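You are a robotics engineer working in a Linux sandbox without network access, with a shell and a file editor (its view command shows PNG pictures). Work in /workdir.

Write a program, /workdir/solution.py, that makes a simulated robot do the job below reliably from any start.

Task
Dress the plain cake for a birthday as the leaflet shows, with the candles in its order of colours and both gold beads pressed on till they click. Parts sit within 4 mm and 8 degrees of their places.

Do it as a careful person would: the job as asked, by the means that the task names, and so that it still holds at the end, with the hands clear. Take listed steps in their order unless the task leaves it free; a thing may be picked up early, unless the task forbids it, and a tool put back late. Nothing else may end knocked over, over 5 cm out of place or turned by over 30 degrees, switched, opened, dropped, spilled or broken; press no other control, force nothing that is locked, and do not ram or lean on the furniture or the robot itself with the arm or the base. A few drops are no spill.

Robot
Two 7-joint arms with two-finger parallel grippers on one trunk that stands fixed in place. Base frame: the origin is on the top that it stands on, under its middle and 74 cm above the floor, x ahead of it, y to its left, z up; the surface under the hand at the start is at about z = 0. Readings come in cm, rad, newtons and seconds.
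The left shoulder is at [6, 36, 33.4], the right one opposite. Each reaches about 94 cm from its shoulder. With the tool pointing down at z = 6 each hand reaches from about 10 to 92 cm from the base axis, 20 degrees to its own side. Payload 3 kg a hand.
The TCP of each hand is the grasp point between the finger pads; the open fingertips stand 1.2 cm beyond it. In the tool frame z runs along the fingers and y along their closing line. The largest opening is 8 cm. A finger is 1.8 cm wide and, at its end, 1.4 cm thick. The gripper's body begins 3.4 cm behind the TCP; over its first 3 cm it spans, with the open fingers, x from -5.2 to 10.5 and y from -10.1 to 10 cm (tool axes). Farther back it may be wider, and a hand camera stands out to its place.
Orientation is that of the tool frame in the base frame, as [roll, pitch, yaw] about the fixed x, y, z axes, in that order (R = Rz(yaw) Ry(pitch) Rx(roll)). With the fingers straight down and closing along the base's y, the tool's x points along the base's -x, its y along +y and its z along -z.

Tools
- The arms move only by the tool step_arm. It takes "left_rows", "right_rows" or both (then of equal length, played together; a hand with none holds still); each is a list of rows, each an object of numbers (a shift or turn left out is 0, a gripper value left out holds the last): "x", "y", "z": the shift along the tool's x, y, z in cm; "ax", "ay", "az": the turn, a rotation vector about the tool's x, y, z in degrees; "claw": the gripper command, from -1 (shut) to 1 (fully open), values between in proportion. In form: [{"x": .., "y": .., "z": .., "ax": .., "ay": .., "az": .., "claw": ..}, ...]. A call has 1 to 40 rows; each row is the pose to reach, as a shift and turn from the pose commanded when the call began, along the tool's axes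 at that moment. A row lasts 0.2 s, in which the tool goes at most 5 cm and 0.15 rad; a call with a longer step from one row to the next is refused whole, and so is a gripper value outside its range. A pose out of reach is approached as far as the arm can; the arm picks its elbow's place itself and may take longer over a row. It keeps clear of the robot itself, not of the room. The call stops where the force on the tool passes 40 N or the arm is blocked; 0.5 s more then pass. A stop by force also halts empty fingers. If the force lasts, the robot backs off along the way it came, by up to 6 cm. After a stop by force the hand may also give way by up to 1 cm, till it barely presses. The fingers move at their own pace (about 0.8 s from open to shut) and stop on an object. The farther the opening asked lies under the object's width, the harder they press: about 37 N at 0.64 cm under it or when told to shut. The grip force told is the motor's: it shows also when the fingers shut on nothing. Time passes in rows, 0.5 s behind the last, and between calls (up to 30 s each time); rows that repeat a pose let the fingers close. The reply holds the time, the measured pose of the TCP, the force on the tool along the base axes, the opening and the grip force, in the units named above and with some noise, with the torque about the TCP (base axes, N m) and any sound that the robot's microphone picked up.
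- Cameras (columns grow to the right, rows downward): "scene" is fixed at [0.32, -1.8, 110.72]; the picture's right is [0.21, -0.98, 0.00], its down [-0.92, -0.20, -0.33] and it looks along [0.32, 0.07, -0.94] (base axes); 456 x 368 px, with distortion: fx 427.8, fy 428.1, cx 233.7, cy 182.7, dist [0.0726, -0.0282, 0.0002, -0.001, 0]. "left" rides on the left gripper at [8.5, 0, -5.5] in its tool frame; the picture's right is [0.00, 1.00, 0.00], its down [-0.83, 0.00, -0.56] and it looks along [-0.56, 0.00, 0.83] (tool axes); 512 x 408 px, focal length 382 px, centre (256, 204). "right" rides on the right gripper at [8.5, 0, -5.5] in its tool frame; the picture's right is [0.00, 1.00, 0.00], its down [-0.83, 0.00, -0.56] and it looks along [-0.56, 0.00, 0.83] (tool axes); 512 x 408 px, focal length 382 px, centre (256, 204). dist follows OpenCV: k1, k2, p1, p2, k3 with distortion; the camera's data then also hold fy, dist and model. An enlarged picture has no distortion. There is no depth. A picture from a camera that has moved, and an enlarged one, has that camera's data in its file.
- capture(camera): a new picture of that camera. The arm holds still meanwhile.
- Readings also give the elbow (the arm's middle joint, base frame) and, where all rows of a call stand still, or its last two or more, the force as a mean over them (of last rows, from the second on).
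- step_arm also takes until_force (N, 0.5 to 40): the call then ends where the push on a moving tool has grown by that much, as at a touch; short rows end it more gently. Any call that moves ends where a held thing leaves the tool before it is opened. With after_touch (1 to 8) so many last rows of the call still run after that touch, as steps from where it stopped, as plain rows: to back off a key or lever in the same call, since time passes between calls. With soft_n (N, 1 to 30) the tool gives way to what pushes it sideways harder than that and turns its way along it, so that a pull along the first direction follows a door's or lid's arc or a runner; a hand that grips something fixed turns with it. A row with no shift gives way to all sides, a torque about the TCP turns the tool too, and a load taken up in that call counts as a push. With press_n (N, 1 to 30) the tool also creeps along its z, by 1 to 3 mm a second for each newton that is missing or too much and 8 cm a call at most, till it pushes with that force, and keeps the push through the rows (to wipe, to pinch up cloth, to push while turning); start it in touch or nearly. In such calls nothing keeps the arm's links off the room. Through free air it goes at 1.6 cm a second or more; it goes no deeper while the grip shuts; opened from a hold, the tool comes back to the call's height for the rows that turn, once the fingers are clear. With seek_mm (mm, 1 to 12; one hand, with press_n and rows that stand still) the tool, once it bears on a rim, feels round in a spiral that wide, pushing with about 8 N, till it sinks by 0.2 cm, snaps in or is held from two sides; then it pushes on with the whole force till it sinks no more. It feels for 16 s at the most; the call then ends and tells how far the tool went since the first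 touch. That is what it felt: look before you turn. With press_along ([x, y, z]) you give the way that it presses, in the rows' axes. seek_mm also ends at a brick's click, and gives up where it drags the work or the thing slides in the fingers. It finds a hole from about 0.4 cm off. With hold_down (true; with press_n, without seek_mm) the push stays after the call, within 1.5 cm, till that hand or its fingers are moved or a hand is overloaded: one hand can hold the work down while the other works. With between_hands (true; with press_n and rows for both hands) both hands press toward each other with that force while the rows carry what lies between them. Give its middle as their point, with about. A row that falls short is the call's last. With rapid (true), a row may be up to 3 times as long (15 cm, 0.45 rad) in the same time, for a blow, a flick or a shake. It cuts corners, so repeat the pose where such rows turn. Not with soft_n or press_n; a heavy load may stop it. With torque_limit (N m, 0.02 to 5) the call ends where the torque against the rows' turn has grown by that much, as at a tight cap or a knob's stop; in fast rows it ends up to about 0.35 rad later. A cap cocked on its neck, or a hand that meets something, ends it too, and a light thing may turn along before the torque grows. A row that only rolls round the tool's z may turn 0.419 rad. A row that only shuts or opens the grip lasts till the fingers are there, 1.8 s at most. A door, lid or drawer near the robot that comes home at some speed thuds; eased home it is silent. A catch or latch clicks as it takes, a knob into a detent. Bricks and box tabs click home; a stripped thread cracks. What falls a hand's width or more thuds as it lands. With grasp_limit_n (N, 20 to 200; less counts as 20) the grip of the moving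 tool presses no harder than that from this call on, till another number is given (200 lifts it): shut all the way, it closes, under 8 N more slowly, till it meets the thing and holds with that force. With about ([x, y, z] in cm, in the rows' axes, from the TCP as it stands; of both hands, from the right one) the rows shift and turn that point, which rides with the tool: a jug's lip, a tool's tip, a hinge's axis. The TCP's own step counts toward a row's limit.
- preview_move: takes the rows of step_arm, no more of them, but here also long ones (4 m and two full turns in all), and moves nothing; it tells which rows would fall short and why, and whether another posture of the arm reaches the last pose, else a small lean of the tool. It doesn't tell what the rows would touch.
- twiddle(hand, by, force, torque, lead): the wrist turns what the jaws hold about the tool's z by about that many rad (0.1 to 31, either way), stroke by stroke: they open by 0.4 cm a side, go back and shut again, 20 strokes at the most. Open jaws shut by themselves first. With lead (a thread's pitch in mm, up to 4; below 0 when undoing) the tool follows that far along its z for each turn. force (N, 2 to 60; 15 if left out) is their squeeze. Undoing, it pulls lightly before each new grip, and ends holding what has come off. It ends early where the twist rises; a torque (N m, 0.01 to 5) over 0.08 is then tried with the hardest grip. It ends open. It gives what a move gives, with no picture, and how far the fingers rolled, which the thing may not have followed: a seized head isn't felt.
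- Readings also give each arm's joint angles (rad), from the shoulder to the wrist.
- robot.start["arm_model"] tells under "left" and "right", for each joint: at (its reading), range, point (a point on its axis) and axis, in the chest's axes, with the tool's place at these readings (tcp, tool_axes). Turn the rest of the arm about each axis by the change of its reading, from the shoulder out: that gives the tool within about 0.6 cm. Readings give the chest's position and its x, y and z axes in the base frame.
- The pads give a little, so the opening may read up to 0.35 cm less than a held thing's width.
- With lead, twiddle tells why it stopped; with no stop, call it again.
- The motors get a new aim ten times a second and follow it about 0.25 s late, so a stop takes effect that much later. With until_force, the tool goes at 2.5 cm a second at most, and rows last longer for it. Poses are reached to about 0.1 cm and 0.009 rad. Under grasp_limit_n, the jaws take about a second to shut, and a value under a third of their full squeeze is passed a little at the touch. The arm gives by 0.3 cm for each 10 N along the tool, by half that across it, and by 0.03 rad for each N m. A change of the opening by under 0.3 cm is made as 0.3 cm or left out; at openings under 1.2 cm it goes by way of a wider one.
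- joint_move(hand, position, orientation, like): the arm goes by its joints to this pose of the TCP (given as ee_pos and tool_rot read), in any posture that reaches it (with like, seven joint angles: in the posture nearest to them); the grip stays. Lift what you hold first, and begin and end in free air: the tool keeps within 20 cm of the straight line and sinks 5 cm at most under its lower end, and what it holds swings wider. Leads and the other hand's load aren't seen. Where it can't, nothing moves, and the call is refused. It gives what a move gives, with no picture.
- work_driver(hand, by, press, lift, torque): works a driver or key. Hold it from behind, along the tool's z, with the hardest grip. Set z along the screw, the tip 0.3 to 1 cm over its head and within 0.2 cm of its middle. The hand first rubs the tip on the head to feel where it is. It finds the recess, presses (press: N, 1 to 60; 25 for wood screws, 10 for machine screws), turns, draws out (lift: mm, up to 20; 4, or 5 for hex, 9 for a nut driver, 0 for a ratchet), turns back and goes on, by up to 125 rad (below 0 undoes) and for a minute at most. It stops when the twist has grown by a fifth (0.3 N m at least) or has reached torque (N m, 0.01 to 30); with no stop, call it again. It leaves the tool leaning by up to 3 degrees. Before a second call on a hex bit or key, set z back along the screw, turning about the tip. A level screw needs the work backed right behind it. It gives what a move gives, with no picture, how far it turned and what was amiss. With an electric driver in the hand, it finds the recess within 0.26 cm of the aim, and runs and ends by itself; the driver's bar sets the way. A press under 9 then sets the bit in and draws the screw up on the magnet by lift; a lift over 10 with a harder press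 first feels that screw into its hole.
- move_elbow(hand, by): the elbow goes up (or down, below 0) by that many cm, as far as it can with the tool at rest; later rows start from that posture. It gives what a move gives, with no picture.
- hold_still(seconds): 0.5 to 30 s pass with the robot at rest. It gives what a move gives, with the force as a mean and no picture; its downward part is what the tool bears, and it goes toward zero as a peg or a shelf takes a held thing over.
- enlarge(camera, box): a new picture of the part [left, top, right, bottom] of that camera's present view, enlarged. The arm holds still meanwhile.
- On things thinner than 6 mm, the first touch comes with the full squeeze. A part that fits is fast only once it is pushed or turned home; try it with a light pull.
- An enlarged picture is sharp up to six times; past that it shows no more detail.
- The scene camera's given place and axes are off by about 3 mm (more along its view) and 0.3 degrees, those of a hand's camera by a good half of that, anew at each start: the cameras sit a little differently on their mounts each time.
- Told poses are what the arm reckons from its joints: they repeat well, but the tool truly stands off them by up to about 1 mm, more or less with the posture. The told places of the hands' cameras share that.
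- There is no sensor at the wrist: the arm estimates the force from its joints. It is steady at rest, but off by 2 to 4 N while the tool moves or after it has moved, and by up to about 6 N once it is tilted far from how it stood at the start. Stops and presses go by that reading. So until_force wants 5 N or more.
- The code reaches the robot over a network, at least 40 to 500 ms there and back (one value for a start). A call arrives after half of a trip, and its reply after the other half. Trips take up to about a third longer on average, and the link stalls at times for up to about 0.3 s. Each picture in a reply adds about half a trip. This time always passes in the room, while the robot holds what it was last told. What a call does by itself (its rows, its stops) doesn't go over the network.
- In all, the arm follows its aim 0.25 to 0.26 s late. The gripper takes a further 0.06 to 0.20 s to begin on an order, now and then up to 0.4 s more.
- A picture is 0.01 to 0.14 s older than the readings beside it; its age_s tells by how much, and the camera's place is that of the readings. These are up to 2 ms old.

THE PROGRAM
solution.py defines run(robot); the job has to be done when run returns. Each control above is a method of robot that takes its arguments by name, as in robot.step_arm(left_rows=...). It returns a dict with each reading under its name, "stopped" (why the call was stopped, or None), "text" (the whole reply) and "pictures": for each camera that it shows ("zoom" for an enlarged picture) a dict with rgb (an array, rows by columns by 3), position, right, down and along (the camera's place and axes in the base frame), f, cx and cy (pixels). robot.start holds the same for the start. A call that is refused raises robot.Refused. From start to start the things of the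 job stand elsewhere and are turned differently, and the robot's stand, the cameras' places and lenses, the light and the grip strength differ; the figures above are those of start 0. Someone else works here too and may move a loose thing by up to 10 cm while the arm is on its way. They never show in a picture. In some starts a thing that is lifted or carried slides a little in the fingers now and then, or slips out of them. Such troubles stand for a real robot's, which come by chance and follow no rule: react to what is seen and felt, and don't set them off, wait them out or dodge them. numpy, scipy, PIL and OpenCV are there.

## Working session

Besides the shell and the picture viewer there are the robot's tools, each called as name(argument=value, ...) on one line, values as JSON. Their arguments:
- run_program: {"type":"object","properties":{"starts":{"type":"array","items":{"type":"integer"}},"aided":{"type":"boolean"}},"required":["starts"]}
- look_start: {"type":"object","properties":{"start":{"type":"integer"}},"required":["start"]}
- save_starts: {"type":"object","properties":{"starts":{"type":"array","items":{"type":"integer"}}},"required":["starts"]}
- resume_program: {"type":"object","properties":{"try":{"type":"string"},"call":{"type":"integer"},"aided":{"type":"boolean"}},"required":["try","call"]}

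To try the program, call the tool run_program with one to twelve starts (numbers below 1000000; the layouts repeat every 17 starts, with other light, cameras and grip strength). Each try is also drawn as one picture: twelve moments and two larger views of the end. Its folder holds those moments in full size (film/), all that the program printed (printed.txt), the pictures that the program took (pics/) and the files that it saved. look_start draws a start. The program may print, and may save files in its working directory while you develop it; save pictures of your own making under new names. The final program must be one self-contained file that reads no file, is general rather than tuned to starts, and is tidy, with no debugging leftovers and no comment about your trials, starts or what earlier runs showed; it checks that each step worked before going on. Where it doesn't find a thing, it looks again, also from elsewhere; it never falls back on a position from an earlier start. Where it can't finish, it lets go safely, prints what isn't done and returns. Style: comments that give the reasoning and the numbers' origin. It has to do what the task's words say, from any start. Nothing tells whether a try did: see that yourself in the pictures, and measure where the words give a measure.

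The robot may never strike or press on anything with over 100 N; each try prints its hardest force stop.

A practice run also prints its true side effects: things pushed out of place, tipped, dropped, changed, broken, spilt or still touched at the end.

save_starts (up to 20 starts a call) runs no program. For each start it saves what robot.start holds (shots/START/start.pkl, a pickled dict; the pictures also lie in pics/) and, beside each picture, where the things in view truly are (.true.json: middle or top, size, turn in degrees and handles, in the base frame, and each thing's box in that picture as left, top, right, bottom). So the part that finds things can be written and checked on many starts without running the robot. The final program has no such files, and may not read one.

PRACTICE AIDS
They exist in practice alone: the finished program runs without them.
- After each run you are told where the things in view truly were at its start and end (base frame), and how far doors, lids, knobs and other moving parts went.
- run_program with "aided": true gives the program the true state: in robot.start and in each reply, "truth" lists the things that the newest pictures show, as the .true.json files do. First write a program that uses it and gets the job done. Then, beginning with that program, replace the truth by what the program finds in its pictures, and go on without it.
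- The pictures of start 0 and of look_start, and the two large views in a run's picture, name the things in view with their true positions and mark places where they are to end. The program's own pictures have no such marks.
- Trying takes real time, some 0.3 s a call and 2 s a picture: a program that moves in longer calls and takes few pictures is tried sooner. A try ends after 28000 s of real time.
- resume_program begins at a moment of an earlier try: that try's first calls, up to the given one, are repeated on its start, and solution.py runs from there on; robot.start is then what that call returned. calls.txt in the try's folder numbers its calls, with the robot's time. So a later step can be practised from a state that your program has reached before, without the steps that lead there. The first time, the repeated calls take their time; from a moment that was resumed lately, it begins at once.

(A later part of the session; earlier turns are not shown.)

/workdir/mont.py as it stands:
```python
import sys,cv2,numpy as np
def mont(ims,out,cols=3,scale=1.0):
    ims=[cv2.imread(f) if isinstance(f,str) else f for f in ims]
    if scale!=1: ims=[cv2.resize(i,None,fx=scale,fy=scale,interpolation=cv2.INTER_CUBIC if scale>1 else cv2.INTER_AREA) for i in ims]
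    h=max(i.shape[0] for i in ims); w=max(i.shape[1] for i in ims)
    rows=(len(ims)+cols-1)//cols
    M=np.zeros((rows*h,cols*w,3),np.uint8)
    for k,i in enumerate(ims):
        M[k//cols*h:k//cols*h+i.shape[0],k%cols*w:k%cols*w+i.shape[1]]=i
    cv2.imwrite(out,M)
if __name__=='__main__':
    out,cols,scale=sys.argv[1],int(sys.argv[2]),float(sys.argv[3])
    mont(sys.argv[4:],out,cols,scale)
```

```bash
cd /workdir; cat src/p6_scene.py; head -c 1500 runs/040_start200/calls.txt; ls runs/040_start200/pics | wc -l; ls runs/040_start207/pics | wc -l
```

```text
# ---------------------------------------------------------------- the scene

# The robot's two pedestals and shoulders, and the mast between them.
FIXTURES = World(
    [Prism(pose((6, y, 0)), *box) for y in (36, -36) for box in (
        ((-16, -9.8, 0), (1, 9.8, 3)), ((-16, -7.4, 0), (7.4, 7.4, 10), 7.4), ((-6, -6, 0), (6, 6, 26), 6))]
    + [Prism(np.eye(4), *box) for box in (((-5.5, -5.5, 0), (5.5, 5.5, 9), 5.5), ((-11, -3, 7), (8.4, 3, 11.5)),
                                          ((-3, -3, 0), (3, 3, 115), 3))],
    [(6, y, z, r) for y in (36, -36) for z, r in ((26, 8), (33.4, 10))])


def tints(rgb):
    logs = np.log(np.asarray(rgb, np.float32) + 6)
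    return logs[..., :2] - logs[..., 1:]


def tint_at(view, points):
    """The median colour at those of the points that the view shows."""
    pixels = view.project(points)
    column, row = np.round(pixels[view.shows(pixels)]).astype(int).T
    return np.median(tints(view.rgb[row, column]), 0) if len(row) else np.array(TINTS['wood'])


def nearest_colour(tint, colours):
    return min(colours, key=lambda colour: norm(tint - TINTS[colour]))


def colour_mask(view, colour):
    """Pixels whose colour lies within 30 degrees of the named one's hue and is not washed out."""
    tint = tints(cv2.GaussianBlur(view.rgb, (0, 0), 0.8))
    along = tint @ unit(TINTS[colour])
    return (along > 0.14) & (along > np.cos(30 * DEG) * norm(tint, axis=2))


def patches(view, colour, height, gap):
    """The rectangles round large patches of a colour at a height, bridging gaps of so many cm: (pose, half sizes)."""
    mask = cv2.morphologyEx(colour_mask(view, colour).astype(np.uint8), cv2.MORPH_OPEN, np.ones((2, 2), np.uint8))
    count, labels = cv2.connectedComponents(cv2.dilate(mask, None, iterations=int(gap * view.f / view.eye[2] / 2)))
    found = []
    for label in range(1, count):
        points = view.on_level(np.argwhere((labels == label) & (mask > 0))[:, ::-1], height)
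        middle, size, angle = cv2.minAreaRect(points[:, :2].astype(np.float32))
        if max(size) > 12 and len(points) > 300:
            found.append((pose((*middle, 0), turn_z(angle * DEG)), np.array(size) / 2))
    return sorted(found, key=lambda patch: -patch[1].prod())


def rosette_ring(view):
    """Where a ring of pink as wide as the cake's rim shows best."""
    cell = 0.25
    x, y = np.meshgrid(*(np.arange(-40, 40, cell) + view.eye[i] for i in (0, 1)))
    pixels = view.project(np.stack([x, y, np.full_like(x, 8.0)], -1)).astype(np.float32)
    tint = tints(view.rgb)
    pink = cv2.remap(np.clip(tint[..., 0] - tint[..., 1], 0, 0.3), pixels, None, cv2.INTER_LINEAR)
    off_ring = np.abs(np.hypot(*np.mgrid[-44:45, -44:45]) * cell - RIM_RADIUS)
    ring, beside = off_ring < 0.4, (off_ring > 0.9) & (off_ring < 1.5)
    score = cv2.filter2D(pink, -1, ring / ring.sum() - beside / beside.sum())
    best = np.unravel_index(np.argmax(score), score.shape)
    return np.array([x[best], y[best], 0])


def standing_out(view, colour, scale):
    """How much more each place has of a colour than its surroundings; scale is in pixels per cm."""
    near, around = cv2.GaussianBlur(view.rgb, (0, 0), 0.2 * scale), cv2.medianBlur(view.rgb, 2 * int(3 * scale) + 1)
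    if colour == 'white':
        # On wood and on the boards alike, white shows in whichever channel the ground lacks most.
        gain = np.log((near.min(2) + 6.0) / (around.min(2) + 6.0))
        return np.minimum(gain, 3 * (norm(tints(around), axis=2) - norm(tints(near), axis=2)) + 0.1)
    near, around, hue = tints(near), tints(around), unit(TINTS[colour])
    return np.minimum((near - around) @ hue, 2 * near @ hue - norm(near, axis=2))


def uprightness(view, banner):
    """How much better the banner's words match their pattern the right way up than upside down, from -1 to 1."""
    def strokes(ink):
        return unit(ink - cv2.blur(ink[None], (9, 1))[0])

    side = np.sign(apply(inverse(banner.T), view.eye)[1])
    x, z = np.meshgrid(np.linspace(-4.8, 4.8, len(BANNER_INK)), np.linspace(0.9, 2.1, 13))
    seen = []
    for shift in np.linspace(-0.2, 0.2, 9):
        points = apply(banner.T, np.stack([shift - side * x, 0 * x + side * 0.15, z], -1))
        pixels = view.project(points).astype(np.float32)
        green = cv2.remap(view.rgb[..., 1].astype(float), pixels, None, cv2.INTER_LINEAR)
        seen.append(strokes(green.mean(0)))
    return (seen @ strokes(BANNER_INK)).max() - (seen @ strokes(BANNER_INK[::-1])).max()


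# How far a thing that is nudged over a surface may shift and turn.
NUDGED = (0.3, 0.3, 0.03), np.array([1.5, 1.5, 4]) * DEG


class Thing:
    """Something whose pose is followed from picture to picture. sway tells about which axes it can turn."""

    def __init__(self, estimate, sway=np.ones(3)):
        self.estimate, self.sway, self.eye = estimate, sway, np.zeros(3)

    def follow(self, view, screens, stray=None):
        """Updates the pose from a new view and tells whether the thing is there.

        The arm's own error changes with its posture, by up to a millimetre, so a view from elsewhere loosens what is
        known. stray holds the (shift, tilt) sigmas of a second guess, for a thing that has been nudged.
        """
        drift = 0.01 + 0.06 * min(norm(view.eye - self.eye) / 20, 1)
        guesses = [self.estimate.loosened(drift, drift * 3 * DEG * self.sway).favoured(0.5)]
        guesses += [self.estimate.loosened(stray[0], stray[1] * self.sway).favoured(0)] if stray else []
        fit = best_fits(guesses, view, 2, screens)[0]
        if fit.support < 0.4:
            return False
        self.estimate, self.eye = fit, view.eye
        return True


class Part(Thing):
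    def __init__(self, kind, colour, estimate, racked=False):
        super().__init__(estimate)
        self.kind, self.colour, self.racked = kind, colour, racked
        self.place, self.failures, self.clicked = None, 0, False
        self.origin, self.crowded = estimate.T, True     # where it was picked up, and whether that was a tight spot

    def balls(self):
        return moved_balls(self.estimate.T, self.kind.balls)


class Scene:
    """What is known of the things on the table. A part that is being carried is not among them."""

    def __init__(self, camera):
        self.cake = self.leaflet = self.tray = None
        self.camera, self.boards, self.parts, self.barred = camera, {}, [], []

    def world(self, without=None):
        # The leaflet's stand nearly touches the wall, 13 cm behind the sheet's middle.
        wall = self.leaflet.centre[0] + 12 if self.leaflet else 64
        prisms = [Prism(np.eye(4), (wall, -150, 0), (wall + 30, 150, 150))]
        balls = [(*self.camera, 7)] + [part.balls() for part in self.parts if part is not without]
        if self.tray is not None:
            prisms += [Prism(self.tray, (*-TRAY_HALF + inset, 0), (*TRAY_HALF - inset, top), 1.2)
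                       for inset, top in ((0, TRAY_TOP), (1, TOWEL_TOP))]
        if self.leaflet:
            prisms.append(Prism(self.leaflet.T, (-21.5, -1, -16), (21.5, 30.7, 0.3)))
        else:
            prisms.append(Prism(np.eye(4), (30, -70, 0), (76, 70, 27)))
        if self.cake:
            foot = pose(self.cake.estimate.centre * (1, 1, 0))
            prisms += [Prism(foot, (-r, -r, 0), (r, r, top), r) for r, top in ((9.4, CAKE_TOP), (11.8, 0.5))]
            balls.append(moved_balls(foot, ROSETTES))
        for board, T in self.boards.items():
            prisms += [Prism(T, *box) for box in [board.PLATE] + board.racks]
            balls.append(moved_balls(T, board.pegs))
        return FIXTURES + World(prisms, np.vstack(balls), self.barred)

    def screens(self, without=None):
        out = [(part.kind.shape, part.estimate.T) for part in self.parts if part is not without]
        out += [(board.shape, T) for board, T in self.boards.items()]
        out += [(TRAY, self.tray)] if self.tray is not None else []
        return out + ([(CAKE_BULK, self.cake.estimate.T)] if self.cake else [])

    def is_taken(self, centre, without=None):
        return any(norm(part.estimate.centre - centre) < 1 for part in self.parts if part is not without)

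    def surface(self, place):
        """The point of the topmost surface at this x and y."""
        probe = place * (1, 1, 0) + np.outer(np.arange(0.05, 30, 0.1), EZ)
        return probe[np.argmax(self.world().room_to_prisms(probe, 1) > 0)] - 0.05 * EZ

    def settled(self, estimate, kind):
        """A loose part's estimate, told that its lowest point lies on what is under it. That fixes its distance."""
        tilt = angle_between(estimate.T[:3, 2], EZ)
        rest = min(np.array(kind.rests) * DEG, key=lambda rest: abs(rest - tilt))
        # A bead shows its tilt only to some 5 degrees, but it has few ways to rest.
        if kind is BEAD and abs(rest - tilt) < 12 * DEG:
            R = turn_z(kind.heading(estimate.T)) @ turn_y(rest)
            estimate = Estimate.about(kind.shape, pose(estimate.centre - R @ kind.shape.centre, R), (0.04, 0.04, 0.15),
                                      np.array([0.3, 0.3, 2]) * DEG)
        skin = apply(estimate.T, kind.skin)
        floor = np.zeros(len(skin))
        for prism in self.world().prisms:
            # Only tops that are level and surely under the point count: their edges are known to 3 mm.
            over = skin * (1, 1, 0) + EZ * prism.high[2] + 0.3 * np.array([EX, -EX, EY, -EY])[:, None]
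            under = (prism.distance(over.reshape(-1, 3)) < 0.01).reshape(4, -1).all(0)
            floor = np.where(under & (prism.high[2] < skin[:, 2] + 0.5), np.maximum(floor, prism.high[2]), floor)
        lowest = np.argmin(skin[:, 2] - floor)
        if abs(skin[lowest, 2] - floor[lowest]) > 0.45:
            return estimate
        return estimate.with_point_at(skin[lowest], floor[lowest], 0.04)

    def grounded(self, part):
        """A part's pose, raised if the pictures put it a little into what it lies on."""
        T, world = part.estimate.T, self.world(without=part)
        lifts = np.arange(0, 0.5, 0.02)
        clear = world.room_to_prisms(apply(T, part.kind.skin) + lifts[:, None, None] * EZ, 1).min(1) > 0
        return T if part.racked else shifted(T, EZ * max(lifts[np.argmax(clear)] - 0.02, 0))

    def fit_cake(self, view, middle):
        """Lays the pattern of holes over the cake at every turn. What is on the cake has moved with it."""
        seated = [part for part in self.parts if part.place]
        shape = cake_top([Lathe(solid.profile, solid.at + apply(inverse(self.cake.estimate.T), part.estimate.T[:3, 3]))
                          for part in seated for solid in part.kind.shape.solids[:2]])
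        guesses = [Estimate.about(shape, pose(middle, turn_z(yaw)), (0.25, 0.25, 0.1), (0.002, 0.002, 3 * DEG))
                   for yaw in np.arange(0, 360, 4) * DEG]
        fit = best_fits(guesses, view, 6)[0]
        if fit.support > 0.34:
            for part in seated:
                part.estimate = part.estimate.moved(fit.T @ inverse(self.cake.estimate.T)).loosened(0.1)
            self.cake = Thing(Estimate(cake_top(), fit.T, fit.spread), sway=EZ)
        return fit.support > 0.34

    def fit_board(self, view, T):
        """Finds which board a patch is and how it is turned. Returns that board, or None."""
        fits = []
        for board, quarter in itertools.product(BOARDS, range(4)):
            guess = Estimate.about(board.shape, T @ pose(rotation=turn_z(quarter * np.pi / 2)), (0.4, 0.4, 0.05),
                                   (0.001, 0.001, 2 * DEG))
            fits.append((best_fits([guess], view, 1)[0], board))
        fit, board = max(fits, key=lambda entry: entry[0].evidence)
        if fit.support < 0.45:
            return None
        self.boards[board] = fit.T
        return board

    def take_stock(self, view, board):
        """Notes what stands in a board's rack."""
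        fit = Estimate.about(board.shape, self.boards[board], (0.15, 0.15, 0.05), (0.001, 0.001, DEG)).fitted([view])
        self.boards[board] = fit.T
        self.parts = [part for part in self.parts if not (part.racked and part.kind is board.kind)]
        for slot in apply(fit.T, board.slots):
            guess = Estimate.about(board.kind.shape, pose(slot), (0.1, 0.1, 0.05), (DEG, DEG, 0), pivot=slot + EZ)
            found = best_fits([guess], view, 1, self.screens())[0]
            tint = tint_at(view, apply(found.T, np.outer(np.linspace(4, 6, 9), EZ)))
            if found.support > 0.4 and nearest_colour(tint, TINTS) != 'teal':
                self.parts.append(Part(board.kind, nearest_colour(tint, board.kind.colours), found, racked=True))

    def fit_tray(self, view, T):
        guesses = [Estimate.about(TRAY, T @ pose(rotation=turn_z(yaw)), (0.3, 0.3, 0.05), (0.001, 0.001, 2 * DEG))
                   for yaw in (0, np.pi / 2)]
        self.tray = best_fits(guesses, view, 2)[0].T

    def spots(self, view, colour, cake_weight):
        """Places that stand out in a colour and are not accounted for, the likeliest first."""
        scale = view.f / view.eye[2]
        score = standing_out(view, colour, scale).astype(np.float32)
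        rows, columns = np.mgrid[:score.shape[0]:4, :score.shape[1]:4]
        ground = view.on_level(np.stack([columns, rows], -1).reshape(-1, 2), 2)
        covered = view.screens[0][0].hides(view.screens[0][1], ground, view.eye)
        covered = cv2.dilate(covered.reshape(rows.shape).astype(np.uint8), None, iterations=3).ravel() > 0
        tall = World([prism for prism in self.world().prisms
                      if prism in FIXTURES.prisms or prism.high[2] > 3.5 and prism.half[2] != CAKE_TOP / 2])
        for share in np.linspace(0, 0.5, 12):
            covered |= tall.room_to_prisms(ground + share * (view.eye - ground), 1) < 0.5
        weight = np.where(covered, 0, 1.0)
        if self.cake:
            # The cake and its foil are full of gleams and pink, so they come last.
            for height in (0, 4, 8):
                level = view.eye + (ground - view.eye) * (view.eye[2] - height) / (view.eye[2] - 2)
                on_cake = norm((level - self.cake.estimate.centre)[:, :2], axis=1) < (9.6 if height else 12)
                weight[on_cake] = np.minimum(weight[on_cake], cake_weight)
        score *= cv2.resize(weight.reshape(rows.shape), score.shape[::-1], interpolation=cv2.INTER_NEAREST)
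        while True:
            for ball in np.vstack([part.balls() for part in self.parts] + [np.zeros((0, 4))]):
                middle = np.round(view.project(ball[:3])).astype(int).tolist()
                cv2.circle(score, middle, int((ball[3] + 0.35) * view.pixels_per_cm(ball[:3])) + 1, 0, -1)
            peak = np.unravel_index(np.argmax(score), score.shape)
            if score[peak] < 0.07:
                return
            labels = cv2.connectedComponents(cv2.dilate((score > 0.4 * score[peak]).astype(np.uint8), None))[1]
            patch = labels == labels[peak]
            middle = np.array(cv2.minAreaRect(np.argwhere(patch)[:, ::-1].astype(np.float32))[0])
            score[cv2.dilate(patch.astype(np.uint8), None, iterations=2) > 0] = 0
            for height in (CAKE_TOP, 3.2, 0.8, 0):
                place = self.surface(view.on_level(middle, height + 1.3))
                if place[2] > height - 0.1:
                    yield place
                    break

    def identify(self, view, kind, place, part=None):
        """The poses in which a loose part near this place may lie, each unlike the others, the likeliest first."""
        def guess(T, tilt, shift):
            sway = np.array([1, 1, 0]) * (10 if tilt in kind.leans or kind is HOLDER else 3) + EZ * 8
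            # An upright bead shows no hole, so it has fewer edges to speak for it.
            favour = 0.7 if kind is BEAD and tilt == 0 else 0
            return Estimate.about(kind.shape, T, (shift, shift, 0.35), sway * DEG).favoured(favour)

        guesses, screens = [], self.screens(part)
        for tilt, showy in itertools.product(kind.rests + kind.leans, kind.showy):
            count = np.clip(9 * kind.shape.reach * (np.sin(tilt * DEG) if kind.round else 1), 1, 60)
            for azimuth in np.linspace(0, 2 * np.pi, int(round(max(count, 18 * np.sin(tilt * DEG)))), endpoint=False):
                T = kind.resting(place, azimuth, tilt * DEG)
                guesses.append(guess(shifted(T, -T[:3, :3] @ showy * (1, 1, 0)), tilt, 0.5))
        fits = best_fits(guesses, view, 14, screens)
        # With place and heading now known closely, each rest gets another chance, as does the pose known before.
        # A long part's sides agree wherever it is laid along its length, so it is tried all along.
        place, heading = self.surface(fits[0].centre), kind.heading(fits[0].T)
        slides = np.arange(-4, 4.1, 0.8) if kind.shape.reach > 3 else [0]
        guesses = [guess(kind.resting(place + slide * direction(heading, np.pi / 2), heading + turned, tilt * DEG),
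                         tilt, 0.2) for tilt in kind.rests for turned in (0, np.pi) for slide in slides]
        guesses += [part.estimate.loosened(0.2, 3 * DEG).favoured(0)] if part else []
        rivals = []
        for fit in sorted(fits + best_fits(guesses, view, 6, screens), key=lambda fit: -fit.evidence):
            if all(angle_between(fit.T[:3, 2], rival.T[:3, 2]) > 15 * DEG for rival in rivals):
                rivals.append(fit)
        return rivals[:5]


1 3.9 s step_arm
2 7.7 s step_arm
3 10.2 s joint_move
4 11.3 s hold_still
5 13.2 s joint_move
6 14.3 s hold_still
7 14.4 s capture
8 15.7 s enlarge
9 17.6 s joint_move
10 18.6 s hold_still
11 18.7 s capture
12 19.0 s enlarge
13 22.1 s joint_move
14 23.2 s hold_still
15 25.6 s joint_move
16 26.7 s hold_still
17 26.8 s capture
18 27.0 s enlarge
19 28.8 s joint_move
20 29.8 s hold_still
21 29.9 s enlarge
22 32.6 s joint_move
23 33.7 s hold_still
24 36.1 s joint_move
25 37.2 s hold_still
26 37.2 s capture
27 37.4 s enlarge
28 39.1 s joint_move
29 40.2 s hold_still
30 40.3 s enlarge
31 42.1 s joint_move
32 43.3 s hold_still
33 43.4 s capture
34 46.0 s joint_move
35 47.1 s hold_still
36 49.6 s joint_move
37 50.7 s hold_still
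38 50.8 s capture
39 52.6 s joint_move
40 53.7 s hold_still
41 53.9 s capture
42 54.0 s enlarge
43 55.5 s joint_move
44 56.6 s hold_still
45 56.7 s capture
46 57.0 s enlarge
47 57.6 s enlarge
48 58.3 s enlarge
49 58.9 s enlarge
50 59.5 s enlarge
51 60.1 s enlarge
52 60.7 s enlarge
53 61.4 s enlarge
54 62.1 s enlarge
55 62.9 s enlarge
56 63.8 s enlarge
57 64.7 s enlarge
58 65.6 s enlarge
59 68.9 s joint_move
60 70.0 s hold_still
61 72.5 s joint_move
62 73.6 s hold_still
63 73.7 s capture
64 73.9 s enlarge
65 78.4 s enlarge
66 79.0 s enlarge
67 82.0 s joint_move
68 83.1 s hold_still
69 87.7 s joint_move
70 88.8 s hold_still
71 90.4 s step_arm
72 90.6 s enlarge
73 92.2 s step_arm
74 92.3 s enlarge
75 94.6 s step_arm
76 96.7 s step_arm
77 98.3 s step_arm
78 99.3 s 3880
414
```

```bash
cd /workdir; awk 'NR>=76 && NR<=175' runs/040_start200/calls.txt | tr '\n' ';'; echo; ls runs/040_start200/pics | grep png | head -90 | tr '\n' ' '
```

```text
76 96.7 s step_arm;77 98.3 s step_arm;78 99.3 s step_arm;79 100.4 s hold_still;80 101.3 s joint_move;81 102.4 s hold_still;82 105.3 s joint_move;83 106.5 s joint_move;84 107.6 s hold_still;85 107.7 s capture;86 110.7 s step_arm;87 112.1 s step_arm;88 112.2 s capture;89 114.0 s step_arm;90 114.0 s capture;91 115.7 s step_arm;92 118.9 s step_arm;93 121.1 s step_arm;94 122.3 s step_arm;95 124.7 s step_arm;96 125.7 s step_arm;97 125.8 s enlarge;98 128.1 s joint_move;99 129.2 s hold_still;100 132.1 s joint_move;101 133.2 s hold_still;102 134.4 s step_arm;103 134.5 s enlarge;104 136.4 s step_arm;105 136.5 s capture;106 138.8 s step_arm;107 140.6 s step_arm;108 142.2 s step_arm;109 143.4 s step_arm;110 144.5 s hold_still;111 145.3 s joint_move;112 146.4 s hold_still;113 148.3 s joint_move;114 149.4 s hold_still;115 150.9 s step_arm;116 151.0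 s capture;117 152.5 s step_arm;118 153.5 s step_arm;119 154.6 s hold_still;120 155.5 s joint_move;121 156.7 s hold_still;122 158.8 s joint_move;123 159.9 s hold_still;124 161.4 s step_arm;125 161.5 s capture;126 163.0 s step_arm;127 164.0 s step_arm;128 165.1 s hold_still;129 166.0 s joint_move;130 167.1 s hold_still;131 169.9 s joint_move;132 171.1 s hold_still;133 172.6 s step_arm;134 172.6 s capture;135 174.2 s step_arm;136 175.2 s step_arm;137 176.3 s hold_still;138 177.2 s joint_move;139 178.3 s hold_still;140 181.6 s joint_move;141 182.7 s hold_still;142 184.2 s step_arm;143 184.3 s capture;144 185.9 s step_arm;145 187.0 s hold_still;146 187.9 s joint_move;147 189.0 s hold_still;148 196.0 s joint_move;149 197.1 s hold_still;150 198.6 s step_arm;151 198.6 s capture;152 200.1 s step_arm;153 203.0 s step_arm;154 204.2 s step_arm;155 207.0 s step_arm;156 210.0 s joint_move;157 211.1 s hold_still;158 213.2 s joint_move;159 214.3 s hold_still;160 214.4 s enlarge;161 220.9 s joint_move;162 222.0 s hold_still;163 222.1 s enlarge;164 228.5 s joint_move;165 229.6 s hold_still;166 232.5 s joint_move;167 234.8 s joint_move;168 236.7 s joint_move;169 237.8 s hold_still;170 239.0 s step_arm;171 239.1 s enlarge;172 241.4 s step_arm;173 241.5 s enlarge;174 243.0 s step_arm;175 244.8 s step_arm;
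000_left.png 000_right.png 000_scene.png 009_right.png 010_zoom.png 014_right.png 015_zoom.png 021_left.png 022_zoom.png 025_zoom.png 031_right.png 032_zoom.png 036_zoom.png 039_right.png 045_left.png 049_left.png 050_zoom.png 053_left.png 054_zoom.png 055_zoom.png 057_zoom.png 058_zoom.png 059_zoom.png 060_zoom.png 061_zoom.png 062_zoom.png 063_zoom.png 064_zoom.png 066_zoom.png 067_zoom.png 068_zoom.png 074_right.png 075_zoom.png 076_zoom.png 078_zoom.png 085_zoom.png 087_zoom.png 1002_zoom.png 1005_right.png 1006_zoom.png 1007_zoom.png 1008_zoom.png 1009_right.png 1010_zoom.png 1011_zoom.png 1012_zoom.png 1013_zoom.png 1019_left.png 101_right.png 1020_zoom.png 1021_left.png 1022_left.png 1023_zoom.png 1024_left.png 1025_zoom.png 1026_zoom.png 1027_left.png 1030_left.png 1031_zoom.png 1032_zoom.png 1033_zoom.png 1034_zoom.png 1035_zoom.png 1036_zoom.png 1037_zoom.png 1038_zoom.png 1043_right.png 1044_zoom.png 1045_zoom.png 1046_zoom.png 1047_zoom.png 1048_zoom.png 1049_zoom.png 1050_zoom.png 1051_zoom.png 1055_right.png 1056_zoom.png 1057_zoom.png 1058_zoom.png 1059_zoom.png 105_right.png 1060_zoom.png 1061_zoom.png 1062_zoom.png 1063_zoom.png 1066_right.png 1067_zoom.png 1068_zoom.png 1069_zoom.png 1070_zoom.png 
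```

View /workdir/runs/040_start200/film.png

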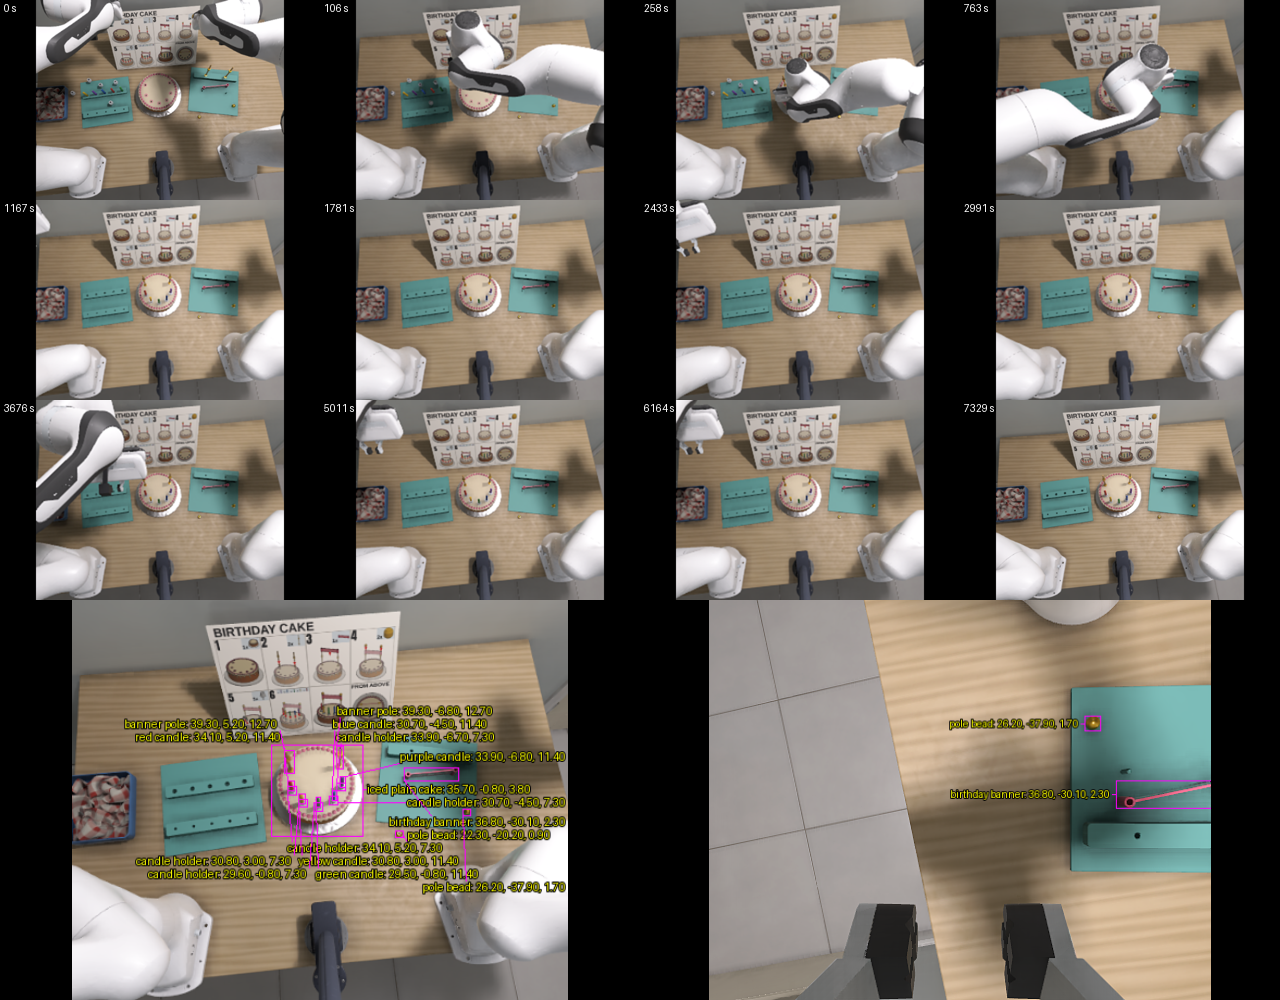

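```bash
cd /workdir; ls runs/040_start200/pics | grep png | sort -n | sed -n 38,62p | tr '\n' ' '; P=runs/040_start200/pics; F=$(ls $P | grep png | sort -n | sed -n 39,50p | sed "s#^#$P/#"); python3 mont.py /tmp/m.png 4 0.8 $F
```

```text
101_right.png 105_right.png 107_right.png 116_zoom.png 123_zoom.png 125_right.png 138_right.png 148_right.png 158_right.png 169_right.png 178_right.png 188_zoom.png 192_zoom.png 201_zoom.png 203_zoom.png 214_right.png 218_right.png 224_zoom.png 231_zoom.png 234_zoom.png 239_zoom.png 241_zoom.png 252_left.png 255_left.png 257_left.png 
```

View /tmp/m.png

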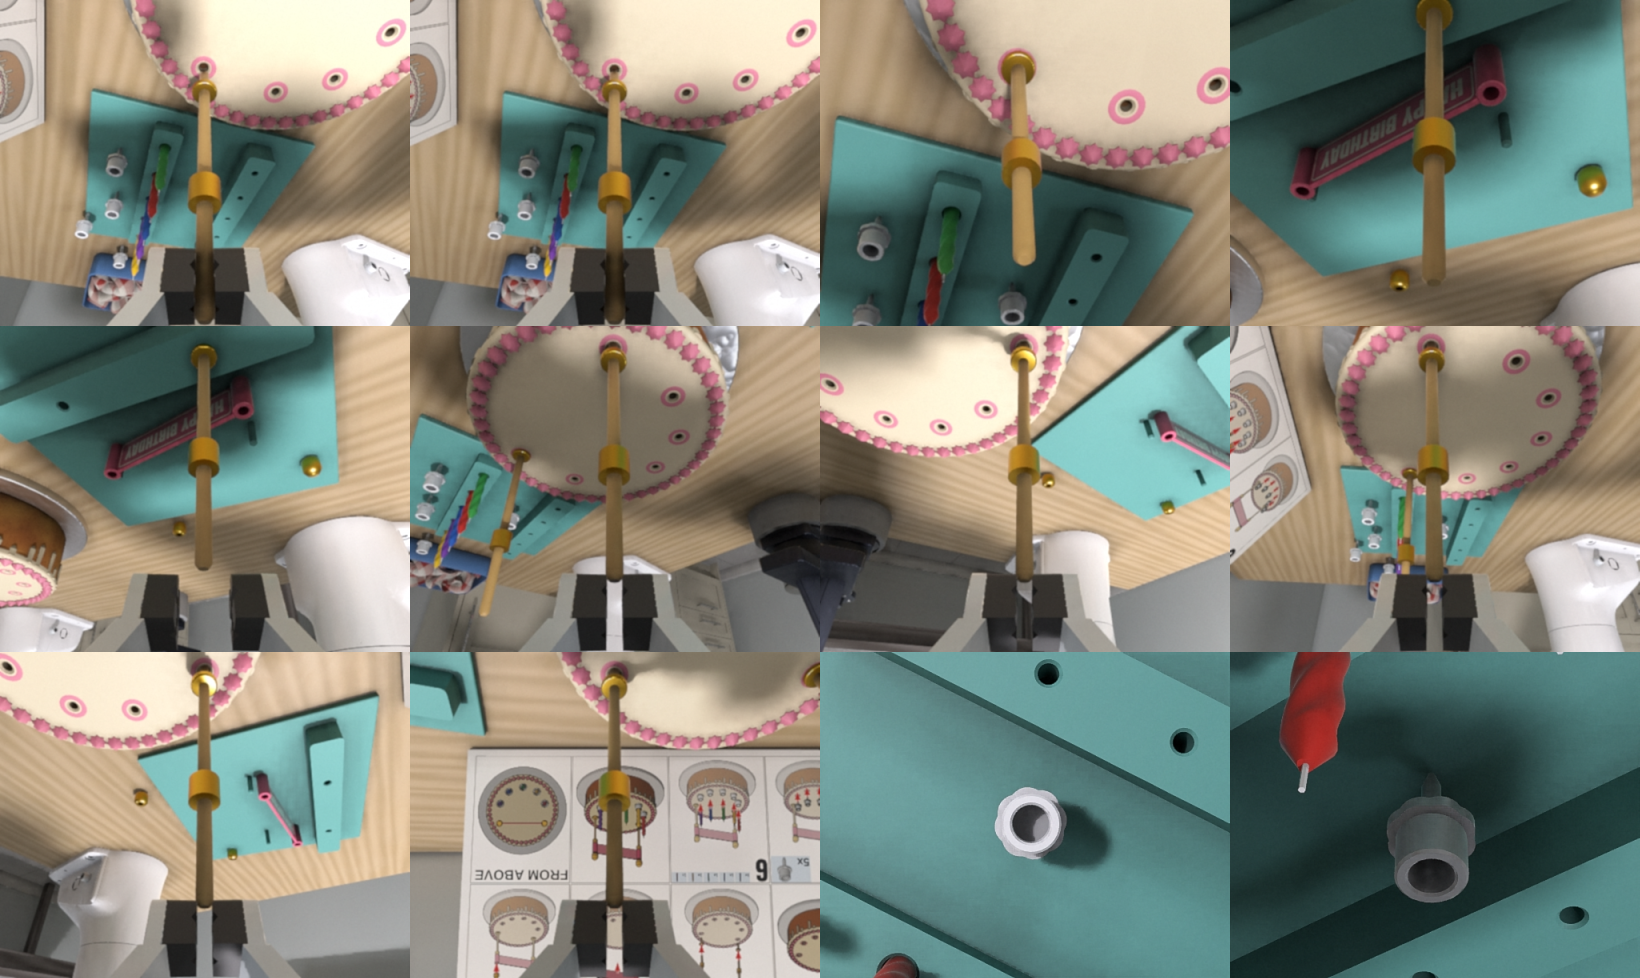

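View /workdir/runs/040_start207/film.png

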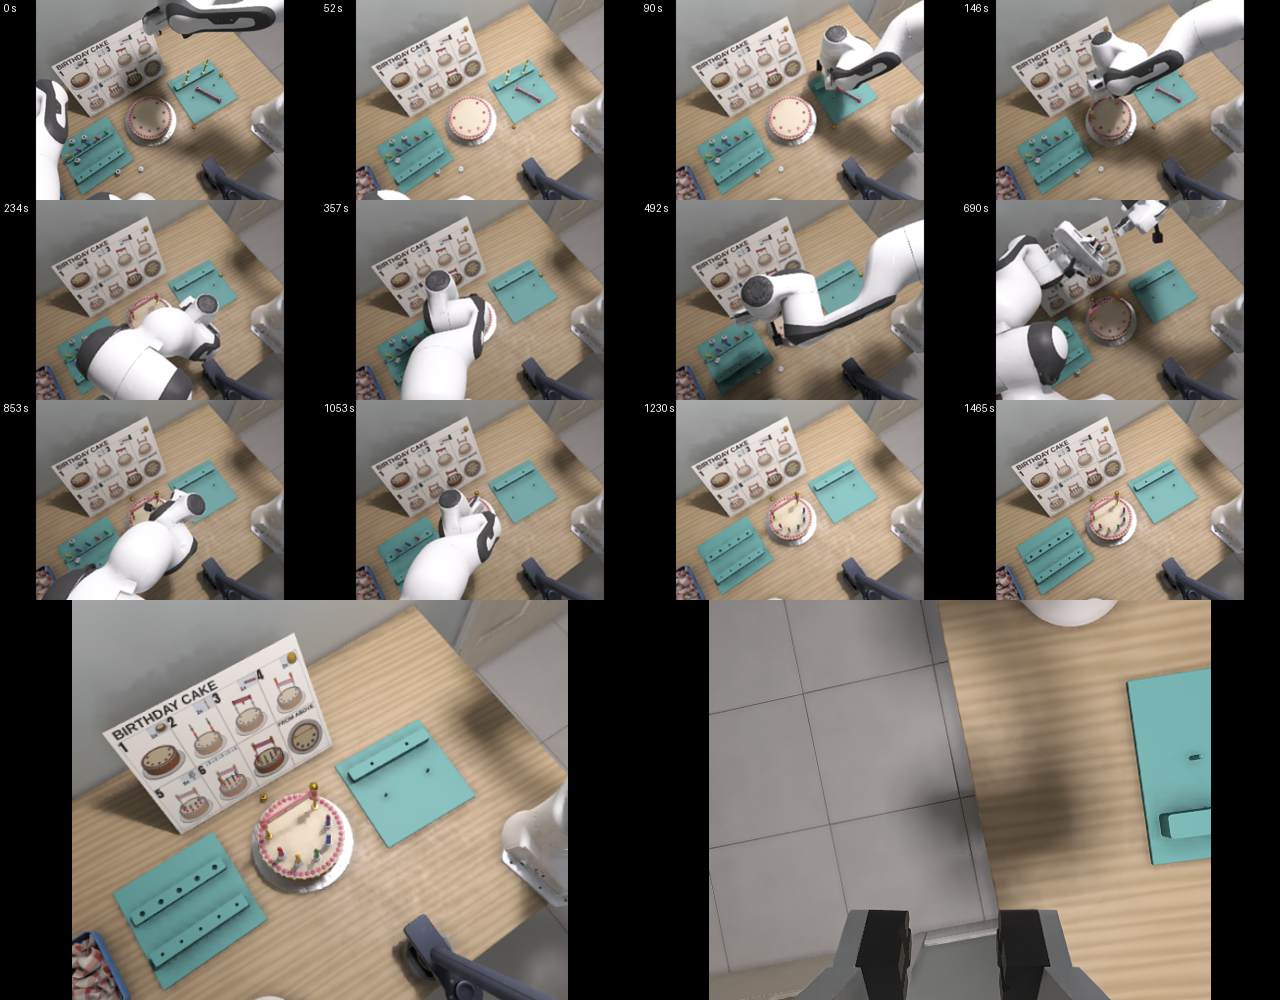

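```bash
cd /workdir; P=runs/040_start207/pics; ls $P | grep png | sort -n | awk '{printf "%d:%s ", NR, $1}' | sed 's/.png//g' | cut -c1-2400; echo; awk 'NR>=130 && NR<=420' runs/040_start207/calls.txt | awk '{printf "%s%s ", $1, substr($4,1,1)}'
```

```text
1:000_left 2:000_right 3:000_scene 4:009_right 5:010_zoom 6:014_right 7:015_zoom 8:018_right 9:019_zoom 10:023_zoom 11:029_left 12:030_zoom 13:033_zoom 14:039_right 15:045_left 16:049_left 17:050_zoom 18:053_left 19:054_zoom 20:055_zoom 21:057_zoom 22:058_zoom 23:059_zoom 24:060_zoom 25:061_zoom 26:062_zoom 27:063_zoom 28:064_zoom 29:066_zoom 30:067_zoom 31:068_zoom 32:074_right 33:075_zoom 34:076_zoom 35:082_zoom 36:084_zoom 37:095_right 38:099_right 39:106_zoom 40:111_zoom 41:113_right 42:124_right 43:127_right 44:130_right 45:138_zoom 46:143_zoom 47:150_zoom 48:155_left 49:157_left 50:168_left 51:170_left 52:174_left 53:181_left 54:186_zoom 55:193_zoom 56:198_zoom 57:200_zoom 58:210_zoom 59:213_zoom 60:215_zoom 61:252_zoom 62:255_zoom 63:287_zoom 64:292_zoom 65:295_zoom 66:298_zoom 67:328_zoom 68:331_zoom 69:361_zoom 70:364_zoom 71:366_zoom 72:405_zoom 73:412_zoom 74:418_zoom 75:424_zoom 76:431_left 77:432_zoom 78:435_zoom 79:439_zoom 80:440_zoom 81:441_zoom 82:442_zoom 83:443_zoom 84:446_zoom 85:451_zoom 86:455_zoom 87:462_zoom 88:465_zoom 89:470_zoom 90:472_zoom 91:484_zoom 92:487_zoom 93:489_zoom 94:511_zoom 95:516_zoom 96:523_zoom 97:533_zoom 98:535_zoom 99:548_left 100:549_zoom 101:551_zoom 102:563_right 103:571_left 104:572_zoom 105:578_right 106:582_right 107:584_right 108:590_zoom 109:596_zoom 110:603_zoom 111:607_zoom 112:610_zoom 113:621_right 114:624_right 115:626_right 116:633_zoom 117:641_zoom 118:644_zoom 119:648_zoom 120:650_zoom 121:660_left 122:663_left 123:665_left 124:673_zoom 125:678_zoom 126:681_zoom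 127:686_zoom 128:688_zoom 129:705_left 130:708_left 131:710_left 132:717_zoom 133:723_zoom 134:726_zoom 135:730_zoom 136:733_zoom 137:742_left 138:745_left 139:747_left 140:754_zoom 141:760_zoom 142:762_zoom 143:773_zoom 144:776_zoom 145:778_zoom 146:784_zoom 147:789_zoom 148:791_zoom 149:801_zoom 150:804_zoom 151:806_zoom 152:814_zoom 153:819_zoom 154:821_zoom 155:831_zoom 156:834_zoom 157:836_zoom 158:843_zoom 159:849_zoom 160:852_zoom 161:861_left 162:864_zoom 163:870_zoom 164:875_zoom 165:877_zoom 166:888_left 167:891_zoom 168:893_zoom 169:900_left 170:903_zoom 171:910_left 172:913_zoom 173:915_zoom 174:922_zoom 175:929_zoom 176:935_zoom 177:938_zoom 178:942_zoom 179:943_zoom 180:944_zoom 181:945_zoom 182:948_zoom 183:949_zoom 184:950_zoom 185:953_zoom 186:958_zoom 187:962_zoom 188:965_zoom 189:966_zoom 190:967_zoom 191:974_zoom 192:9

130c 131s 132c 133s 134s 135s 136s 137h 138j 139j 140h 141s 142c 143s 144c 145s 146s 147c 148s 149s 150s 151s 152s 153c 154j 155h 156j 157h 158e 159j 160h 161j 162j 163h 164e 165j 166h 167s 168e 169s 170e 171s 172s 173s 174s 175h 176j 177j 178h 179e 180s 181s 182e 183s 184e 185s 186s 187s 188s 189s 190s 191s 192s 193s 194s 195s 196s 197s 198s 199s 200s 201s 202s 203s 204s 205s 206s 207s 208s 209s 210s 211s 212s 213s 214s 215h 216j 217h 218e 219s 220s 221e 222s 223s 224s 225s 226s 227s 228s 229s 230s 231s 232s 233s 234s 235s 236s 237s 238s 239s 240s 241s 242s 243s 244s 245s 246s 247s 248h 249j 250h 251e 252s 253h 254j 255h 256e 257s 258s 259e 260s 261e 262s 263s 264s 265s 266s 267s 268s 269s 270s 271s 272s 273s 274s 275s 276s 277s 278s 279s 280s 281s 282s 283s 284s 285s 286s 287h 288j 289h 290e 291s 292s 293e 294s 295s 296s 297s 298s 299s 300s 301s 302s 303s 304s 305s 306s 307s 308s 309s 310s 311s 312s 313s 314s 315s 316s 317s 318h 319j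 320h 321e 322s 323s 324e 325s 326e 327s 328s 329s 330s 331s 332s 333s 334s 335s 336s 337s 338s 339s 340s 341s 342s 343s 344s 345s 346s 347s 348s 349s 350s 351s 352s 353h 354h 355h 356h 357h 358s 359s 360s 361j 362h 363e 364j 365h 366j 367j 368h 369e 370j 371j 372h 373j 374h 375e 376j 377h 378j 379j 380h 381e 382j 383j 384h 385j 386h 387c 388e 389j 390h 391e 392j 393j 394h 395e 396e 397e 398e 399e 400j 401h 402e 403j 404j 405h 406e 407j 408j 409h 410e 411j 412j 413h 414j 415h 416e 417j 418h 419e 420j 
```

```bash
cd /workdir; P=runs/040_start207/pics; F=$(ls $P | grep png | sort -n | sed -n 54,77p | sed "s#^#$P/#"); python3 mont.py /tmp/m.png 6 0.6 $F
```

```text
(no output)
```

View /tmp/m.png

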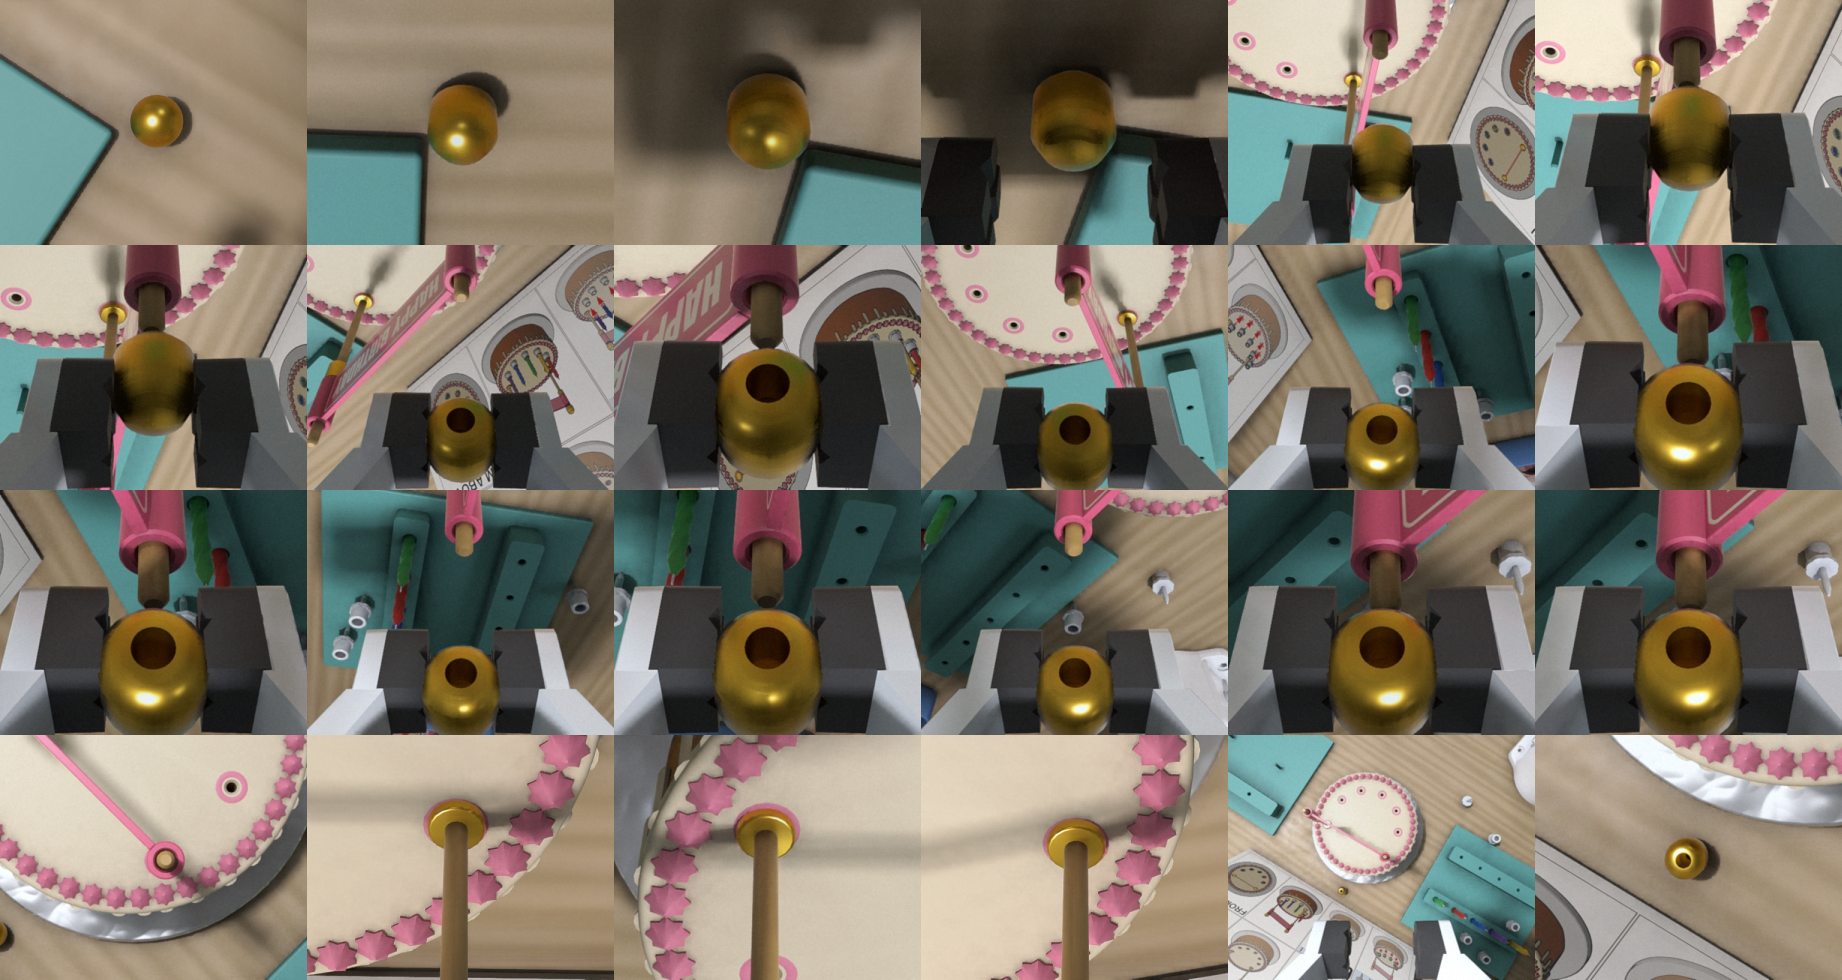

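```bash
cd /workdir; P=runs/040_start207/pics; python3 mont.py /tmp/m.png 3 1.2 $P/193_zoom.png $P/198_zoom.png $P/200_zoom.png $P/210_zoom.png $P/213_zoom.png $P/215_zoom.png; sed -n 176,222p runs/040_start207/calls.txt | tr '\n' ';'; cat $P/215_zoom.json; cat dev/lib.py | head -70
```

```text
176 246.7 s joint_move;177 248.3 s joint_move;178 249.4 s hold_still;179 249.4 s enlarge;180 251.5 s step_arm;181 252.9 s step_arm;182 253.0 s enlarge;183 254.4 s step_arm;184 254.4 s enlarge;185 255.9 s step_arm;186 256.9 s step_arm;187 257.8 s step_arm;188 258.8 s step_arm;189 259.8 s step_arm;190 260.8 s step_arm;191 261.7 s step_arm;192 262.7 s step_arm;193 263.7 s step_arm;194 264.7 s step_arm;195 265.6 s step_arm;196 266.6 s step_arm;197 267.6 s step_arm;198 268.6 s step_arm;199 269.6 s step_arm;200 270.5 s step_arm;201 271.5 s step_arm;202 272.5 s step_arm;203 273.4 s step_arm;204 274.4 s step_arm;205 275.4 s step_arm;206 276.4 s step_arm;207 277.4 s step_arm;208 278.3 s step_arm;209 279.3 s step_arm;210 280.3 s step_arm;211 281.3 s step_arm;212 282.4 s step_arm;213 284.0 s step_arm;214 285.2 s step_arm;215 286.2 s hold_still;216 287.8 s joint_move;217 288.9 s hold_still;218 288.9 s enlarge;219 291.4 s step_arm;220 292.8 s step_arm;221 292.8 s enlarge;222 294.2 s step_arm;{"position": [37.77, 22.59, 27.97], "right": [0.9843, 0.1763, -0.0009], "down": [0.1469, -0.8167, 0.558], "along": [0.0976, -0.5494, -0.8298], "f": 846.0, "cx": 253.8, "cy": -44.3, "age_s": 0.043}import sys,glob,pickle,time,os
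sys.path.insert(0,'/workdir'); sys.path.insert(0,'/workdir/dev')
from mont import mont
for _f in sorted(glob.glob('/workdir/src/p*.py')): exec(compile(open(_f).read(),_f,'exec'))
np.set_printoptions(precision=3, suppress=True, linewidth=150)
def ds(i): return pickle.load(open('/workdir/data/L%d.pkl'%i,'rb'))
def rawview(p,fix=np.eye(4)):
    R=np.stack([p['right'],p['down'],p['along']],1); R=Rotation.from_matrix(R).as_matrix()
    return View(p['rgb'],pose(p['position'],R)@fix,p['f'],(p['cx']-0.5,p['cy']-0.5))
def loadpic(f):
    import json
    d=json.load(open(f[:-4]+'.json')); d={k:(np.array(v) if isinstance(v,list) else v) for k,v in d.items()}
    d['rgb']=cv2.imread(f)[:,:,::-1].copy(); return d
def draw(view,ests,screens=(),k=1,crop=None,text=None):
    im=np.ascontiguousarray(view.rgb[:,:,::-1])
    im=cv2.resize(im,None,fx=k,fy=k,interpolation=cv2.INTER_CUBIC)
    for e in (ests if isinstance(ests,list) else [ests]):
        _,px,n,w,_=e.in_view(view,screens)
        for p in px: cv2.circle(im,tuple(np.round(((p+.5)*k-.5)*16).astype(int)),16,(0,0,255),-1,cv2.LINE_AA,4)
    if crop:
        c=(view.project(e.centre)+.5)*k
        im=cv2.getRectSubPix(im,(crop,crop),(float(round(c[0]))+.5*(1-crop%2),float(round(c[1]))+.5*(1-crop%2)))
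    if text: cv2.putText(im,text,(2,12),0,0.42,(255,0,0),1)
    return im
def lastrun():
    return sorted(glob.glob('/workdir/runs/*'),key=lambda s:int(os.path.basename(s).split('_')[0]))[-1]
```

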